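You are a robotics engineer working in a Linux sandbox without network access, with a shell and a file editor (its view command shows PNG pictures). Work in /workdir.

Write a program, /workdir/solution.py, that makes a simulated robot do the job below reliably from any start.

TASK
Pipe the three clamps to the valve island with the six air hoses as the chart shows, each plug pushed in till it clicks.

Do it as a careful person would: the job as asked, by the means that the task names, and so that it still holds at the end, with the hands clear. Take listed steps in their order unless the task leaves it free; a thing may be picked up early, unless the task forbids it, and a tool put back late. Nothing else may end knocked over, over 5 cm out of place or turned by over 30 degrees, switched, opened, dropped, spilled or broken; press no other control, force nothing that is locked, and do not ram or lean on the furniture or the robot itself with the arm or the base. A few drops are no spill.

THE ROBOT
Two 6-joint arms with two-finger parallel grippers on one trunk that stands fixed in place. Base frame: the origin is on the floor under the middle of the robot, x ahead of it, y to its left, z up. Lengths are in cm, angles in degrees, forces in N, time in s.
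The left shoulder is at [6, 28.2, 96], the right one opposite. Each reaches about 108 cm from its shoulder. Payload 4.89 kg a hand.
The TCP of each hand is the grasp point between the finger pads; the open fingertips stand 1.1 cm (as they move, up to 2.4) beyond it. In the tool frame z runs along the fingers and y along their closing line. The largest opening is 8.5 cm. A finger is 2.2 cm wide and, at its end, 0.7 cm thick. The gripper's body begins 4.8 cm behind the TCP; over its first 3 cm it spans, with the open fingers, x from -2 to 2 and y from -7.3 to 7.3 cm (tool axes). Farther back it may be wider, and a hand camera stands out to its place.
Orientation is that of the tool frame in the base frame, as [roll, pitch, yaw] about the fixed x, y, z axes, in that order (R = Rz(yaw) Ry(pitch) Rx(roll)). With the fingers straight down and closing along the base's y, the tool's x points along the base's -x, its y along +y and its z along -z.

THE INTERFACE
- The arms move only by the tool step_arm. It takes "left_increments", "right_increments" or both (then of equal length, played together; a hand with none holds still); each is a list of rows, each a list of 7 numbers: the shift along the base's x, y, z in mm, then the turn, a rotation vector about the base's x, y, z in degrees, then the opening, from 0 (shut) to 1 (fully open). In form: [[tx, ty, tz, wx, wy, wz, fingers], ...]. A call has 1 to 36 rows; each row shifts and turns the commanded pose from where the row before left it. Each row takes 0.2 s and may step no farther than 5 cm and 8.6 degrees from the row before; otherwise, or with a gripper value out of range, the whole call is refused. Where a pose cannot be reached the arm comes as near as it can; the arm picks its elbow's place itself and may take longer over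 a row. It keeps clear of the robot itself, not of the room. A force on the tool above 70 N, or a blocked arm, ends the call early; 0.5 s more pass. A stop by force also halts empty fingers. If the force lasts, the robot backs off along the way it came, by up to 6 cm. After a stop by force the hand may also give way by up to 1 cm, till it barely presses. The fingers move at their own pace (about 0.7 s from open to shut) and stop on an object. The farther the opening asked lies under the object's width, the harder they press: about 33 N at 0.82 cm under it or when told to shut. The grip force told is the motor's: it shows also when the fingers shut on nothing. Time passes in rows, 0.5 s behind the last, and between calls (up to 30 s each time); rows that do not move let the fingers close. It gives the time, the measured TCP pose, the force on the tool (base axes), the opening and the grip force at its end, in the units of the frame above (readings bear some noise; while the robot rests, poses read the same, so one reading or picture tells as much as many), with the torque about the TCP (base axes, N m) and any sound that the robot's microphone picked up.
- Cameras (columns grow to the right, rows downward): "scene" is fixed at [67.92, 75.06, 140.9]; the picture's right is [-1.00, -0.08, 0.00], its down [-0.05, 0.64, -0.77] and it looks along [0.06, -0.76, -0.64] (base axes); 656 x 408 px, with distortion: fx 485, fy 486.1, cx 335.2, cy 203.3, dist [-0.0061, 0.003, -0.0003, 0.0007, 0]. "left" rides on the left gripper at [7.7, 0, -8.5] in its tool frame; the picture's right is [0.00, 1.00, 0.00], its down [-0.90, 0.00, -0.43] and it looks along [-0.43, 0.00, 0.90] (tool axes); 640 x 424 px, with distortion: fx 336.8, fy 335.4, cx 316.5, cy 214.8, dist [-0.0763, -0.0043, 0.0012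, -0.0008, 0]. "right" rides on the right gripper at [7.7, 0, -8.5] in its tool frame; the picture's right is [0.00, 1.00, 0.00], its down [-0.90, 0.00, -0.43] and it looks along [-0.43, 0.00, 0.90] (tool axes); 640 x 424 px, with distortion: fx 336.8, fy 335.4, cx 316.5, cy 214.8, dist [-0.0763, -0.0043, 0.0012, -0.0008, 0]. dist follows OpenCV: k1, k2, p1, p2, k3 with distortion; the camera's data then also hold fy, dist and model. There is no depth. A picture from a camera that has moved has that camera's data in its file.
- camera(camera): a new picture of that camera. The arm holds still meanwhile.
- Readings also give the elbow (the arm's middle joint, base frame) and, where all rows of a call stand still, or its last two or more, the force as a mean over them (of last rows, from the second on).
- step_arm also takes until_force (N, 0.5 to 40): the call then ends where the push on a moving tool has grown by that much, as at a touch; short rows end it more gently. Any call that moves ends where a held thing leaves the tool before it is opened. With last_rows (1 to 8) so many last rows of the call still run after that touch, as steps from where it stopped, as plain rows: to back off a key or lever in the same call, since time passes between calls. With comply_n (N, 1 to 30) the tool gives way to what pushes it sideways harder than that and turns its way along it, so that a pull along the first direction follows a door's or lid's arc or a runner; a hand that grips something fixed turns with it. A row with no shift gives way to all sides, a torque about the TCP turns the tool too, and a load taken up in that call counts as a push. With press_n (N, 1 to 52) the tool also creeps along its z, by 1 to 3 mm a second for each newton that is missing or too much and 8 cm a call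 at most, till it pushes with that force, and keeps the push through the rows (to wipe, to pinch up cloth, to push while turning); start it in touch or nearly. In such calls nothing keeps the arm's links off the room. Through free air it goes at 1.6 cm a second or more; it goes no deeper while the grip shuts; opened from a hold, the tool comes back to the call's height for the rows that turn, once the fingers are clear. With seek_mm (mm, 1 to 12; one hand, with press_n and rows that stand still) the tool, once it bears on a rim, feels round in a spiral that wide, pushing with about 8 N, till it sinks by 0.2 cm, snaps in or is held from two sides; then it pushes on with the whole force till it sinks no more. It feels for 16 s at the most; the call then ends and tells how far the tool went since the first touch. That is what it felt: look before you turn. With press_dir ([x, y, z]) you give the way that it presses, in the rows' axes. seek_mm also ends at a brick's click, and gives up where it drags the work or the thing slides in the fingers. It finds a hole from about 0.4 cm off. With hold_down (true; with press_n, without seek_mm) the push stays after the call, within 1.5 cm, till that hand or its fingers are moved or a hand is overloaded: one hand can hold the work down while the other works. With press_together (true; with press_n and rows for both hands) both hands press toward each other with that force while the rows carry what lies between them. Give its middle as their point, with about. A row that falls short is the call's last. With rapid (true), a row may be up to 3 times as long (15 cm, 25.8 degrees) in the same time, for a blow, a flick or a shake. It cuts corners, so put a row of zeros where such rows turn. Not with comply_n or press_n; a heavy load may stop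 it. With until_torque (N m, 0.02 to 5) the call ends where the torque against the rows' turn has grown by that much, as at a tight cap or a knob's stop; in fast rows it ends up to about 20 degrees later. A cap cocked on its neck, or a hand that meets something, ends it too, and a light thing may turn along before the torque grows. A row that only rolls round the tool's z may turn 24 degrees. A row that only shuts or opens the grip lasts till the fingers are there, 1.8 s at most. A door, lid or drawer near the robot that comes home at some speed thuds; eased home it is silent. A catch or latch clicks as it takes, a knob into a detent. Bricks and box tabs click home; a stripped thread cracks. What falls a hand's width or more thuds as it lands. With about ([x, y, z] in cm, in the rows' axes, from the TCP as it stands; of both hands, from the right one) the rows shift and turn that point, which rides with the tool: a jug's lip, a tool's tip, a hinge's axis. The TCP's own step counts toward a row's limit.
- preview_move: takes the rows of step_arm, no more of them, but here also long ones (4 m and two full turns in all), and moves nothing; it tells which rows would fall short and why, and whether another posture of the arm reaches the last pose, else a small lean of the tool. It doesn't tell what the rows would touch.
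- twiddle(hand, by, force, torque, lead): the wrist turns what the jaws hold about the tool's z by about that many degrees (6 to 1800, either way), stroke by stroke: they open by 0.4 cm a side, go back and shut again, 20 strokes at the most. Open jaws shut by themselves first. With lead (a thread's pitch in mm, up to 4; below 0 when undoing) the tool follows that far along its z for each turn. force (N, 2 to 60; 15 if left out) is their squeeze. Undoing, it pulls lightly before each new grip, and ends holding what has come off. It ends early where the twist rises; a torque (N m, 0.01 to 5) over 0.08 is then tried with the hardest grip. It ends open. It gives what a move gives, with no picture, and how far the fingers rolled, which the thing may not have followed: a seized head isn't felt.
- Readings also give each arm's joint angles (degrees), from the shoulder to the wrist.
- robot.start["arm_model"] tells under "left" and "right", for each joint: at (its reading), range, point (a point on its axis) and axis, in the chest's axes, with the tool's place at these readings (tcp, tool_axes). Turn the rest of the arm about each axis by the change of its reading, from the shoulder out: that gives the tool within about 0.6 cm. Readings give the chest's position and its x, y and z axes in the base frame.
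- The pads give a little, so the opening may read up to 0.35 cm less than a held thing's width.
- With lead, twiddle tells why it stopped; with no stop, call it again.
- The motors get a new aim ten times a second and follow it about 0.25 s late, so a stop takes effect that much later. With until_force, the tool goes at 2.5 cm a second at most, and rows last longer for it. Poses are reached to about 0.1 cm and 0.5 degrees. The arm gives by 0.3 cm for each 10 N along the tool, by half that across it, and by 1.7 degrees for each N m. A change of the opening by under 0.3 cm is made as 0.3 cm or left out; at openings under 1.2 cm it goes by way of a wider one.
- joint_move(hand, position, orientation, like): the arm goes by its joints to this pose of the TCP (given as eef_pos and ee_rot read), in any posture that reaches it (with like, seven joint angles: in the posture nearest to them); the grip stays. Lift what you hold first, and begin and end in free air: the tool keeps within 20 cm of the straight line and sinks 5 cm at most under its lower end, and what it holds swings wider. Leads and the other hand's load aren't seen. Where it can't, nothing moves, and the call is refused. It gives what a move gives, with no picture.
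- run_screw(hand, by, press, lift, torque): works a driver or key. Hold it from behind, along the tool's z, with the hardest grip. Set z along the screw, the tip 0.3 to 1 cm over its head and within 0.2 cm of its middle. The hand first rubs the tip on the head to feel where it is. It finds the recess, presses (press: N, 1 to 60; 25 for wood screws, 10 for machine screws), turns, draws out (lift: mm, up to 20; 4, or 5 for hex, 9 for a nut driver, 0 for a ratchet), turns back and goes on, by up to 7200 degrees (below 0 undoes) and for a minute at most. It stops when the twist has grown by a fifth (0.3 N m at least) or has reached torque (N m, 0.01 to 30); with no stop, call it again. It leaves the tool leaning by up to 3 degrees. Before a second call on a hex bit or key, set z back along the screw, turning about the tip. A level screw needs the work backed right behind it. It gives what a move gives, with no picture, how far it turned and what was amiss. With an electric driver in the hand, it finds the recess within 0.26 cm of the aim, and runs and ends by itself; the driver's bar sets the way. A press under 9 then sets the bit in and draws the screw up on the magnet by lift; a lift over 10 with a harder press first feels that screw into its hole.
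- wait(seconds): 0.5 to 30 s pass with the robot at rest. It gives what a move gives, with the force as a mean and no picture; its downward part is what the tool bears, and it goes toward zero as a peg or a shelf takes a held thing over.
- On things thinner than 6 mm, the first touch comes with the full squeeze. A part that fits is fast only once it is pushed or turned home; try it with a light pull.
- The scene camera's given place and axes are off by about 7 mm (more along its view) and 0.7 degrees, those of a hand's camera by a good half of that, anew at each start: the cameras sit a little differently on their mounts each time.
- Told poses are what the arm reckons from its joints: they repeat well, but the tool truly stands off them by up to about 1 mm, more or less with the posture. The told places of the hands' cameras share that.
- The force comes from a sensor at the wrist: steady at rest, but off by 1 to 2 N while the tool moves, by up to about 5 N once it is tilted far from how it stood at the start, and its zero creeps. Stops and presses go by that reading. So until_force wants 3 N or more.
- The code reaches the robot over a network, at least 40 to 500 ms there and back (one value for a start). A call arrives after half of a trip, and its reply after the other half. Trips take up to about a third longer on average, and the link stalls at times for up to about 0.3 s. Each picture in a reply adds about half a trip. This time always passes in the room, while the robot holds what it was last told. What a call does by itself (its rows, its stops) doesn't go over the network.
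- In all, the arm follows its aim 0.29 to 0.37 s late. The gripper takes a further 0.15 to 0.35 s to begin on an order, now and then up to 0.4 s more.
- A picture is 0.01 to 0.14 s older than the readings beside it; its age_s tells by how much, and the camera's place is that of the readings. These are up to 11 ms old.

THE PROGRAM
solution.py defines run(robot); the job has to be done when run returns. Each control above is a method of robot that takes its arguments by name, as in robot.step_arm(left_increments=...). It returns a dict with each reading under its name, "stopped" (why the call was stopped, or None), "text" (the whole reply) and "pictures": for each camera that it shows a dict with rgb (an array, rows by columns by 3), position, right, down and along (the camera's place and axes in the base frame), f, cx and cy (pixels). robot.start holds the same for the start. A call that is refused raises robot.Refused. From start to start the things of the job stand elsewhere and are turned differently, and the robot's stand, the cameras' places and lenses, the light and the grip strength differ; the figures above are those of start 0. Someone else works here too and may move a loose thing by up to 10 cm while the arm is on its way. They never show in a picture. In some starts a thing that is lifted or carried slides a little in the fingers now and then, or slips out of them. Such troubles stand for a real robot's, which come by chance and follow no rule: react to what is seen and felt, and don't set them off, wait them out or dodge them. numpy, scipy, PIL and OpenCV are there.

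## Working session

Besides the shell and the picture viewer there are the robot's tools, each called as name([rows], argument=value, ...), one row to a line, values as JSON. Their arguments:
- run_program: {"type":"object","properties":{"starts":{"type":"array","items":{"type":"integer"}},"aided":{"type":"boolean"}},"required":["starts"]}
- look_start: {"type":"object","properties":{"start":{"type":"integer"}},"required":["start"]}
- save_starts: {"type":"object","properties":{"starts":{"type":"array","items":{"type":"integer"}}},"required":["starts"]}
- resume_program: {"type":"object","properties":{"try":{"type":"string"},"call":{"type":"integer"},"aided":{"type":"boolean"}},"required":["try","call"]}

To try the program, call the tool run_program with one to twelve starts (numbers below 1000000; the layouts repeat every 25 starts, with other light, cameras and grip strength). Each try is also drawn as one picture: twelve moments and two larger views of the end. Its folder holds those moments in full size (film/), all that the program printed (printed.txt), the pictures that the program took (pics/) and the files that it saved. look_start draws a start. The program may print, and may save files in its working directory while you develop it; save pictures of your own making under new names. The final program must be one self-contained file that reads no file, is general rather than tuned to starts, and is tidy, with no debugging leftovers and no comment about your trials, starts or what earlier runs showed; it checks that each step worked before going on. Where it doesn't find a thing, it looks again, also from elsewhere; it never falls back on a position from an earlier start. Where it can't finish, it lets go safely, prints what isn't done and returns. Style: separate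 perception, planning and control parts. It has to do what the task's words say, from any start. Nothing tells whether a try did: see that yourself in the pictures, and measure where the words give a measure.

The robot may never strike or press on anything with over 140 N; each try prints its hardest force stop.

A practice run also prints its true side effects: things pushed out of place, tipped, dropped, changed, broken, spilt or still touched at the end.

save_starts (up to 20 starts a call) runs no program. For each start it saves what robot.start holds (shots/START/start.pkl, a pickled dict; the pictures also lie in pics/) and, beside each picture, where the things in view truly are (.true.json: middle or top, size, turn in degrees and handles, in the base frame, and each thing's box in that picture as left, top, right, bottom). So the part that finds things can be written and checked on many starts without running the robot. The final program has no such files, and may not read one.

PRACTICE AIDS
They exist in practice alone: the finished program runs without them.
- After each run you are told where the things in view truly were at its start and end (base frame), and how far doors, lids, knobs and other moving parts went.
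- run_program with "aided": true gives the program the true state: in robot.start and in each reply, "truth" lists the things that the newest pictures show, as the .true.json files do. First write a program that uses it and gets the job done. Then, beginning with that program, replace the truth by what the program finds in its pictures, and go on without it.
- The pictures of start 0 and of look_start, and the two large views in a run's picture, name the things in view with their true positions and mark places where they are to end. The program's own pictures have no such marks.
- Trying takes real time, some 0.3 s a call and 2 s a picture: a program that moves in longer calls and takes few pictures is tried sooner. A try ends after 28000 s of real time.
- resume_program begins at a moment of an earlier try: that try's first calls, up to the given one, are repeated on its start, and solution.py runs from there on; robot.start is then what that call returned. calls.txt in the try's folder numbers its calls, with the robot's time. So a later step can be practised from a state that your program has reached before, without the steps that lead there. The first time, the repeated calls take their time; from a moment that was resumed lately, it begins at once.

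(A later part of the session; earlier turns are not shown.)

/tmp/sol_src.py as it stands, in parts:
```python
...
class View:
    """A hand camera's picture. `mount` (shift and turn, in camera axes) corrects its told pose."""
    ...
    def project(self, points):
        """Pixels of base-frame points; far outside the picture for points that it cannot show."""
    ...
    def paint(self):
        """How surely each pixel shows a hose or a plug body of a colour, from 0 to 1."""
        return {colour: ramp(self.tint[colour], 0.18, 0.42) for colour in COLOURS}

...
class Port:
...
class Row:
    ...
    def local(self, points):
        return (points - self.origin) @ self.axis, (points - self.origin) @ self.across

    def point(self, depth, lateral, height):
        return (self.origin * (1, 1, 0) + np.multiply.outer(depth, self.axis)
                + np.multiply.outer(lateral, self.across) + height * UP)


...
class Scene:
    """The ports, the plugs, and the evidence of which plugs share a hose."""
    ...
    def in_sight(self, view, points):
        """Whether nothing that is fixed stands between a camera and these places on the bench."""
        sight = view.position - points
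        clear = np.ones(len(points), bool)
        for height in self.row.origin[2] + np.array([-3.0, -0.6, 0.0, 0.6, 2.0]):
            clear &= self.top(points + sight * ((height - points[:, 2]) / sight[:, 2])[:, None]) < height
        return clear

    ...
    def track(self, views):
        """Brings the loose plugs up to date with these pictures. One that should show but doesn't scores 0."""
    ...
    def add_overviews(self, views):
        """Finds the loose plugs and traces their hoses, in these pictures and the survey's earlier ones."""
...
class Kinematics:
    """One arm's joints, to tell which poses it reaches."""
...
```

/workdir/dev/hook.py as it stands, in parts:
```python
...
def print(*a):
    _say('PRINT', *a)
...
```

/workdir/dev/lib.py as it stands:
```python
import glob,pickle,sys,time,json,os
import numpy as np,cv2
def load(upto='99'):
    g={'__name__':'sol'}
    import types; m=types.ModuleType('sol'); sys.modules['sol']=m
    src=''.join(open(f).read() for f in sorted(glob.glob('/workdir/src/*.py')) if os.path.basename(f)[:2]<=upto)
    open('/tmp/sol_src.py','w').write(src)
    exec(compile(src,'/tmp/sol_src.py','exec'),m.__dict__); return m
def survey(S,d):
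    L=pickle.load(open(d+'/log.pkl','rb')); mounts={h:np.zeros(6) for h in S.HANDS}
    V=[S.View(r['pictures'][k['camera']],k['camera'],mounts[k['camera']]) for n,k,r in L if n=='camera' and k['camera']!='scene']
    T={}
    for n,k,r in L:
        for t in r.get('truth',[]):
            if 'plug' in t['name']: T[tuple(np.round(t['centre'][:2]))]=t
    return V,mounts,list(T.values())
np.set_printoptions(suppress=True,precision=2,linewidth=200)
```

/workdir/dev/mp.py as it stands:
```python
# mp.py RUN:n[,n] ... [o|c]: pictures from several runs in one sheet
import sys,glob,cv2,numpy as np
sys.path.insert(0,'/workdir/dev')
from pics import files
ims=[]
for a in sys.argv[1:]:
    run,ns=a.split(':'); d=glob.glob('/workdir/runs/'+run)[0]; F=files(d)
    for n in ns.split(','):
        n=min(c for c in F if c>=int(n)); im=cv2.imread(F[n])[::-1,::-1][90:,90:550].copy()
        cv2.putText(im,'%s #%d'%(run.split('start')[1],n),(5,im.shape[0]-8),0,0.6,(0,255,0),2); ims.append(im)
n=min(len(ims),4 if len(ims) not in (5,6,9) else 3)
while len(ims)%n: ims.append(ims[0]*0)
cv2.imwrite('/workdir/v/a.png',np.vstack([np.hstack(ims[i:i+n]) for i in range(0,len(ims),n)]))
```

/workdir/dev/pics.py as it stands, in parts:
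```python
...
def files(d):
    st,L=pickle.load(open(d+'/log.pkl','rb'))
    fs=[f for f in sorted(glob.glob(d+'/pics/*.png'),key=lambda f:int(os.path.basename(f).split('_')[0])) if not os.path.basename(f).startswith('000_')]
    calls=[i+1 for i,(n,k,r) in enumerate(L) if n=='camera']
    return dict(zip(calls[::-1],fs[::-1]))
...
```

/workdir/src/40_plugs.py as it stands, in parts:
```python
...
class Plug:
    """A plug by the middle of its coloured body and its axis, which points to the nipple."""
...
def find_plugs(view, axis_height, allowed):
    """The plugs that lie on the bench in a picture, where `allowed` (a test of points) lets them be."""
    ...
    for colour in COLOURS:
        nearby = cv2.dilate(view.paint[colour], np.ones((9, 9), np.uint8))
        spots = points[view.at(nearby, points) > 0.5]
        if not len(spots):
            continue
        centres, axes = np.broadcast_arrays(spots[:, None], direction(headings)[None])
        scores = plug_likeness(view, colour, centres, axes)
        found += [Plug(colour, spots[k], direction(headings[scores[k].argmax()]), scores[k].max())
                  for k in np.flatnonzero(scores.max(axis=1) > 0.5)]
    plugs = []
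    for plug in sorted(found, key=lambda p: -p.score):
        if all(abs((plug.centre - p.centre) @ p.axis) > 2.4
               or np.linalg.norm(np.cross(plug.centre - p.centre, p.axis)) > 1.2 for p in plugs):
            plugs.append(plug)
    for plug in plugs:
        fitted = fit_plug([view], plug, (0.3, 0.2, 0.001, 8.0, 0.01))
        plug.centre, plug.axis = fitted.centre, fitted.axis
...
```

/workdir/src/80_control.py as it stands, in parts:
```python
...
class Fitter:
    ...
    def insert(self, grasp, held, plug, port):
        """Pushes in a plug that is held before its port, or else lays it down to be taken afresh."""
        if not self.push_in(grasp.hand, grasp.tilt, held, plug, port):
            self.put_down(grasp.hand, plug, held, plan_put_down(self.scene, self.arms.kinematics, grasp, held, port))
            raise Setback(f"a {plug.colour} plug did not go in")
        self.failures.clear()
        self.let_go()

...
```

View /workdir/v/a.png

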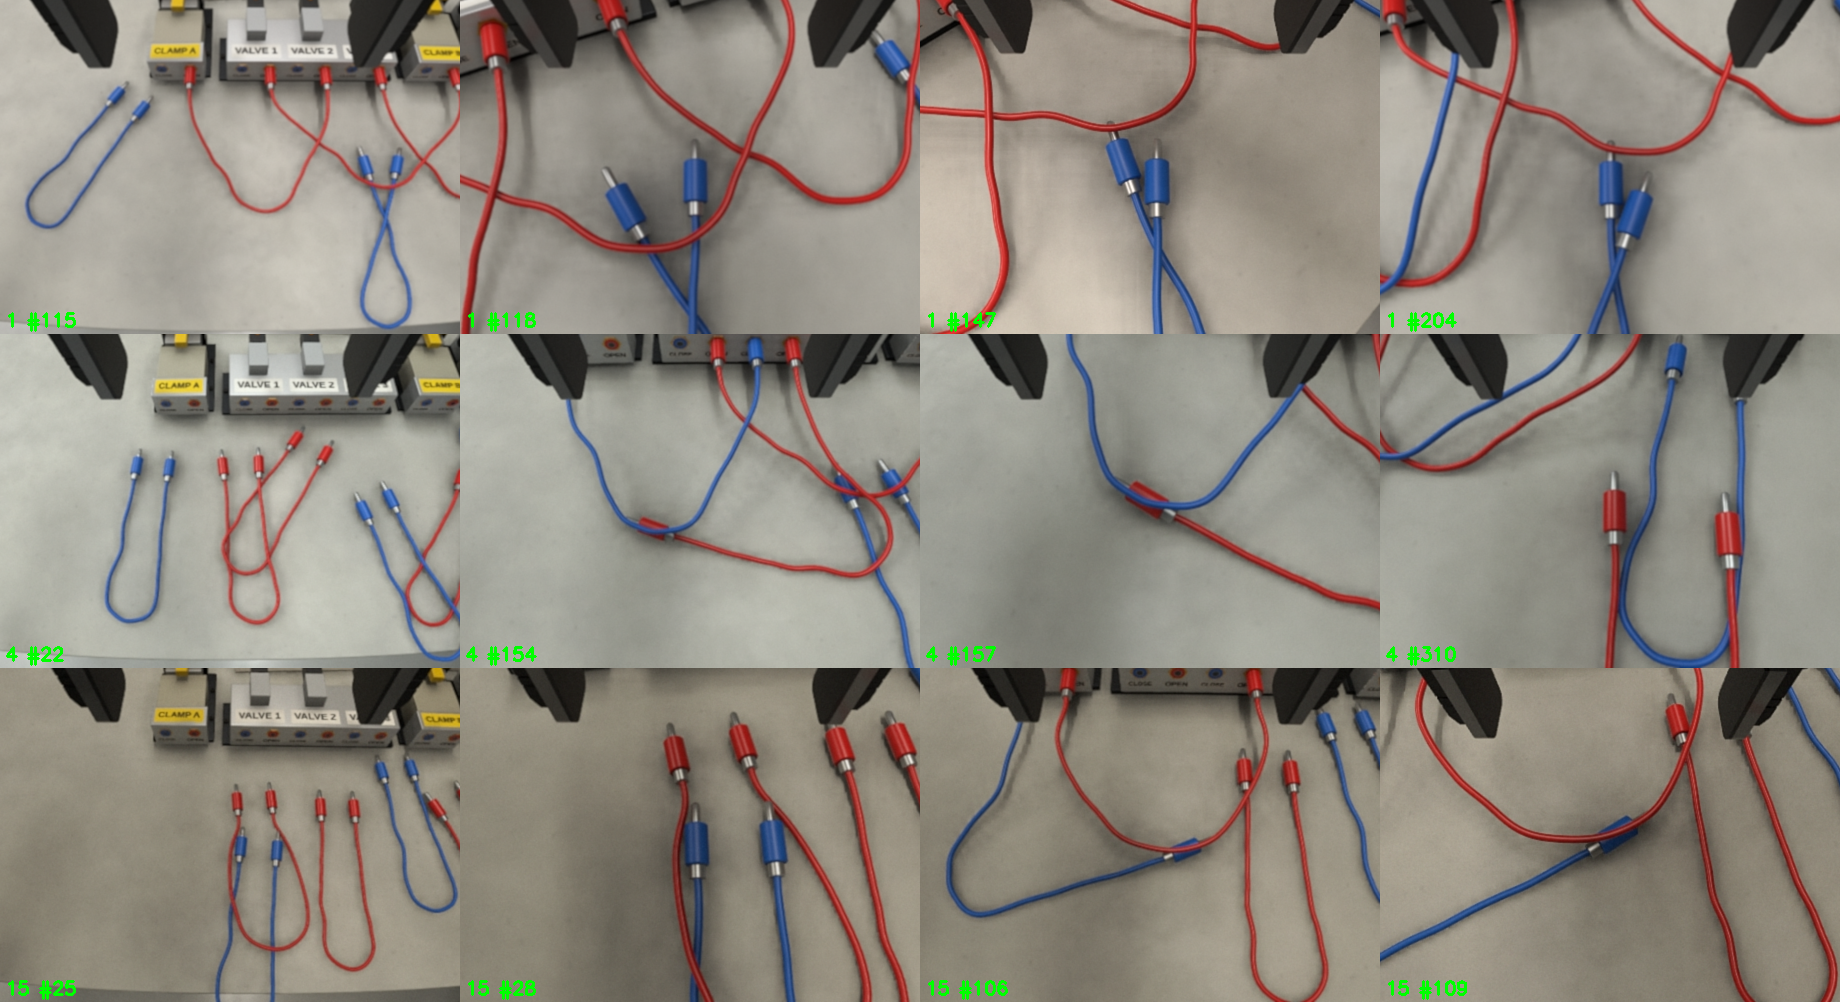

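```bash
cd /workdir/dev && cat > state.py <<'E'
# scene state of a run at an `advance` (from snap.pkl), for the current sources
import sys,pickle,glob,re,numpy as np,cv2
sys.path.insert(0,'/workdir/dev')
from lib import load
from pics import files
class State:
    def __init__(s,S,name):
        s.S=S; s.d=glob.glob('/workdir/runs/'+name)[0]; s.start,s.L=pickle.load(open(s.d+'/log.pkl','rb')); s.F=files(s.d)
        s.snap=pickle.load(open(s.d+'/snap.pkl','rb')); s.V={}
        s.mounts=pickle.loads(s.snap[min(s.snap)])[1]
        s.kin={h:S.Kinematics(s.start['arm_model'][h],s.start) for h in S.HANDS}
        s.text=open(s.d+'/log.txt').read().split('\n')
    def view(s,n):
        if n not in s.V:
            _,k,r=s.L[n-1]; h=k['camera']
            s.V[n]=s.S.View(dict(r['pictures'][h],rgb=cv2.imread(s.F[n])[...,::-1].copy()),h,s.mounts[h])
        return s.V[n]
    def scene(s,n):
        """scene at the last advance before call n, and that call count"""
        S=s.S; k=max(c for c in s.snap if c<n); ports,_,bench,plugs=pickle.loads(s.snap[k])
        sc=S.Scene([S.Port(*p) for p in ports]); sc.bench=bench
        sc.partner={p:sc.ports[j] for p,j in zip(sc.ports,[4,5,8,9,0,1,10,11,2,3,6,7])}
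        sc.plugs=[S.Plug(c,ce,ax,score,None if port is None else sc.ports[port],cl) for c,ce,ax,score,port,cl in plugs]
        return sc,k
    def jobs(s):
        """(call of the last overview, plug index, port index, colour, depth, lateral) of each job"""
        out=[]; n=0
        for l in s.text:
            w=l.split()
            if w and w[0].startswith('#'): n=int(w[0][1:])
            m=re.match(r'JOB (\d+) ([rb])\((\S+),(\S+),h(\S+)\) (\d+)',l)
            if m: out.append((n,int(m[1]),int(m[6]),m[2],float(m[3]),float(m[4])))
        return out
    def at_job(s,n,trace=False):
        """scene after the survey that ends with call n, and the close view"""
        sc,k=s.scene(n); cams=[c for c in sorted(s.F) if k<c<=n]
        views=[s.view(c) for c in cams]
        if trace: sc.add_overviews(views)
        else: sc.views=views; sc.track(views)
        close=s.view(min(c for c in s.F if c>n))
        return sc,close
E
cat > t8.py <<'E'
from state import *
S=load()
for name,n,col in (('015_start4',155,'red'),('015_start15',107,'blue'),('015_start22',86,'blue')):
    R=State(S,name); sc,close=R.at_job(n)
    for v in sc.views[:4]+[close]:
        ps=S.find_plugs(v,sc.bench+.75,lambda p:sc.in_sight(v,p))
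        print(name,v.hand,' '.join('(%.0f,%.0f,h%.0f,%.2f)'%(*sc.row.local(p.centre),p.heading,p.score) for p in ps if p.colour==col))
E
sed -i 's/for k in np.flatnonzero(scores.max(axis=1) > 0.5)/for k in np.flatnonzero(scores.max(axis=1) > 0.25)/' ../src/40_plugs.py; python3 t8.py
cd ..; for r in 1 4 21 22; do grep -B2 -h "something lies" runs/015_start$r/log.txt | grep "until_force" | head -7 | cut -c1-95; done; sed -n '/#308 /,/#313 /p' runs/015_start21/log.txt | cut -c1-150
```

```text
015_start4 left (-17,-16,h11,0.94) (-17,-24,h8,0.92) (-16,-2,h-110,0.32)
015_start4 right (-17,-16,h11,0.87) (-17,-24,h7,0.82) (-17,-1,h-106,0.45) (-19,18,h68,0.31)
015_start4 left (-17,-16,h10,0.93) (-17,-24,h6,0.89) (-16,-3,h128,0.32)
015_start4 right (-17,-16,h11,0.89) (-17,-24,h7,0.78) (-16,-2,h-107,0.49)
015_start4 left (-16,-3,h-102,0.44)
015_start15 left (-4,-10,h3,0.94) (-4,-5,h4,0.91) (-2,-30,h-37,0.87) (-5,-34,h-37,0.30)
015_start15 right (-5,-34,h-38,0.93) (-2,-30,h-37,0.88) (-4,-5,h6,0.84) (-4,-10,h5,0.81)
015_start15 left (-5,-34,h-39,0.89) (-2,-30,h-39,0.85) (-4,-10,h-1,0.60)
015_start15 right (-2,-30,h-35,0.87) (-4,-5,h7,0.86) (-4,-10,h4,0.82) (-19,11,h-81,0.42)
015_start15 right 
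015_start22 left (-16,-27,h-12,0.94) (-5,33,h-24,0.84) (-7,29,h-26,0.79) (-20,-27,h173,0.34) (-22,-18,h118,0.26)
015_start22 right (-17,-32,h-9,0.95) (-16,-27,h-9,0.94) (-7,29,h-25,0.84) (-6,33,h25,0.52)
015_start22 left (-17,-27,h-9,0.95) (-7,29,h-24,0.78) (-17,-31,h-29,0.35) (-6,34,h-23,0.27)
015_start22 right (-17,-32,h-9,0.94) (-16,-27,h-9,0.93) (-5,34,h-24,0.83) (-7,29,h-24,0.82)
015_start22 left (-12,-3,h-125,0.29)
  #120 t267(7) l n9 {'until_force': 4} [69.78 -4.96 76.8 ] [-179.8    0.2  159. ] F[1.4, 0.3, 1
  #141 t323(4) r n9 {'until_force': 4} [58.51  4.86 76.86] [-179.9    0.1  137.7] F[-0.3, 0.4, 
  #150 t347(6) l n9 {'until_force': 4} [60.82  3.02 76.74] [-179.8   -0.2  139.4] F[-0.2, 0.9, 
  #159 t369(4) r n9 {'until_force': 4} [60.1   3.57 76.84] [-179.8    0.   139.9] F[-0.2, 0.7, 
  #168 t393(6) l n9 {'until_force': 4} [60.92  2.89 76.73] [180.    0.  139.8] F[0.4, -0.1, 1.4
  #207 t489(7) l n9 {'until_force': 4} [60.62  2.91 76.85] [179.9   0.  161.6] F[0.5, 0.3, 2.4]
  #216 t511(6) l n9 {'until_force': 4} [60.53  2.94 76.87] [-179.8    0.1  162.2] F[-0.1, 0.6, 
  #313 t730(3) r n9 {'until_force': 4} [ 66.99 -11.66  76.79] [-179.8    0.  -169.2] F[0.0, 0.0
  #322 t754(3) r n9 {'until_force': 4} [ 66.99 -11.73  76.75] [ 179.9    0.3 -168.9] F[-0.2, 0.
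  #331 t775(3) r n9 {'until_force': 4} [ 66.97 -11.69  76.78] [ 180.    -0.1 -169.2] F[0.1, 0.0
  #340 t800(3) r n9 {'until_force': 4} [ 67.02 -11.76  76.72] [-179.9   -0.1 -169. ] F[-0.6, 0.
  #349 t823(3) r n9 {'until_force': 4} [ 66.93 -11.74  76.73] [ 179.8   -0.1 -169.1] F[0.2, 0.1
  #462 t1096(7) l n9 {'until_force': 4} [73.18 29.79 76.83] [-179.9   -0.1 -108.2] F[2.4, 1.2, 
  #154 t367(9) r n9 {'until_force': 4} [73.19 -5.13 76.92] [180.    0.2  90.7] F[-0.1, -0.5, 2.
  #181 t434(6) r n9 {'until_force': 4} [72.34 -6.7  76.83] [ 180.    -0.2 -105.4] F[0.2, -0.2, 
  #103 t220(5) r n9 {'until_force': 4} [ 64.85 -20.46  76.87] [180.    0.  130.6] F[0.2, 0.0, 1
  #308 cam right
SURVEY 5b(-16,19,h86,0.76) || 0-5 v11 m99
JOB 5 b(-16.3,18.9,h86) 2 [88.58  6.02 77.97]
  #309 t774(4) lr n11     
  #310 cam left
  inspect b(72.17 9.47 74.67 h-95 p0.0 s0.78)
NOTE c0.45
  take [72.24 10.36 76.67]
NOTE l15 o2.2 z2.75
  #311 t778(4) l n28  [72.46 12.2  85.95] [172.6   6.  -16.1] F[-0.1, 1.3, 0.9] o2.23/0   
PRINT Looking again: the left hand fell short of its aim
  #312 t781(3) l n9 {'until_force': 4.5} [72.42 12.23 90.  ] [172.6   6.  -15.7] F[0.4, 1.1, 0.3] o2.23/0   
  #313 t786(6) lr n21     
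```

```bash
cd /workdir/dev && cat > t9.py <<'E'
from state import *
S=load(); rows=[]
for name,n,col,pl in (('015_start4',155,'red',(-19,18)),('015_start15',107,'blue',(-19,11)),('015_start22',86,'blue',(-12,-3))):
    R=State(S,name); sc,close=R.at_job(n); ims=[]
    for v in (sc.views[1],close):
        u,w=v.project(sc.row.point(*pl,74.7)).astype(int); r=int(4.5*v.focal[0]/np.linalg.norm(v.position-sc.row.point(*pl,74.7)))
        crop=lambda im: cv2.resize(im[w-r:w+r,u-r:u+r][::-1,::-1],(260,260),interpolation=cv2.INTER_NEAREST)
        ims+=[crop(v.rgb[...,::-1]),crop((np.dstack([v.paint['blue'],0*v.painted,v.paint['red']])*255).astype(np.uint8))]
    rows.append(np.hstack(ims))
cv2.imwrite('/workdir/v/a.png',np.vstack(rows))
E
python3 t9.py
```

```text
(no output)
```

View /workdir/v/a.png

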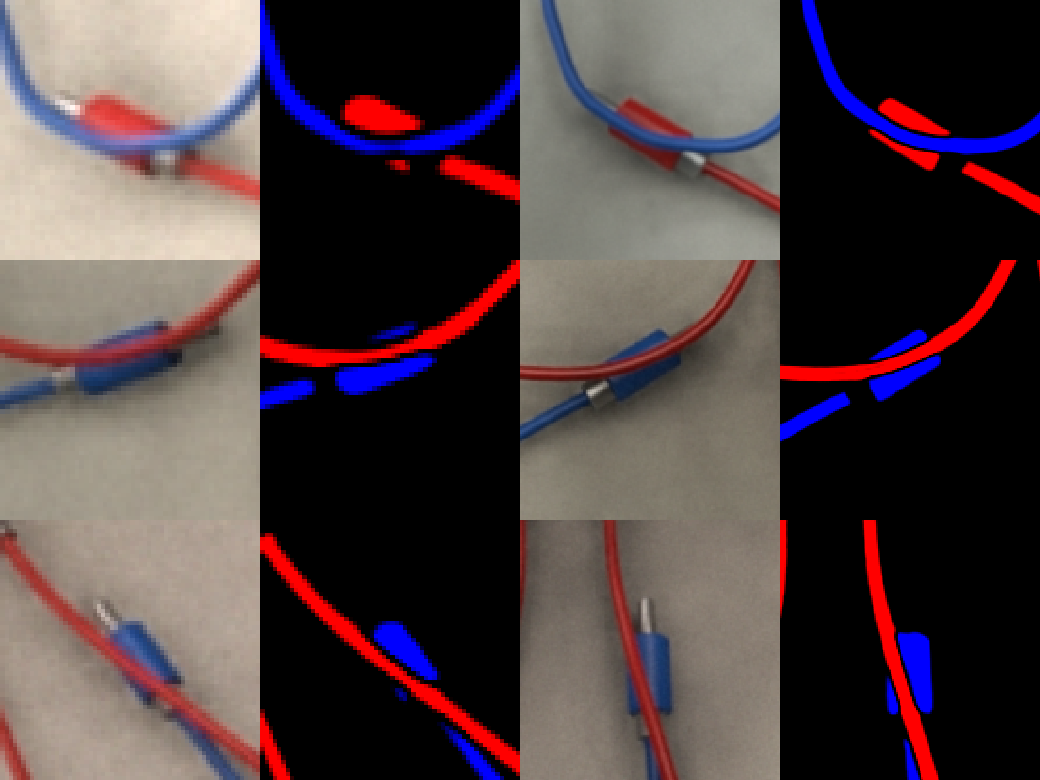

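```bash
cd /workdir && python3 dev/mp.py 015_start21:148,150,307,309 015_start14:31,33,288,290
```

```text
(no output)
```

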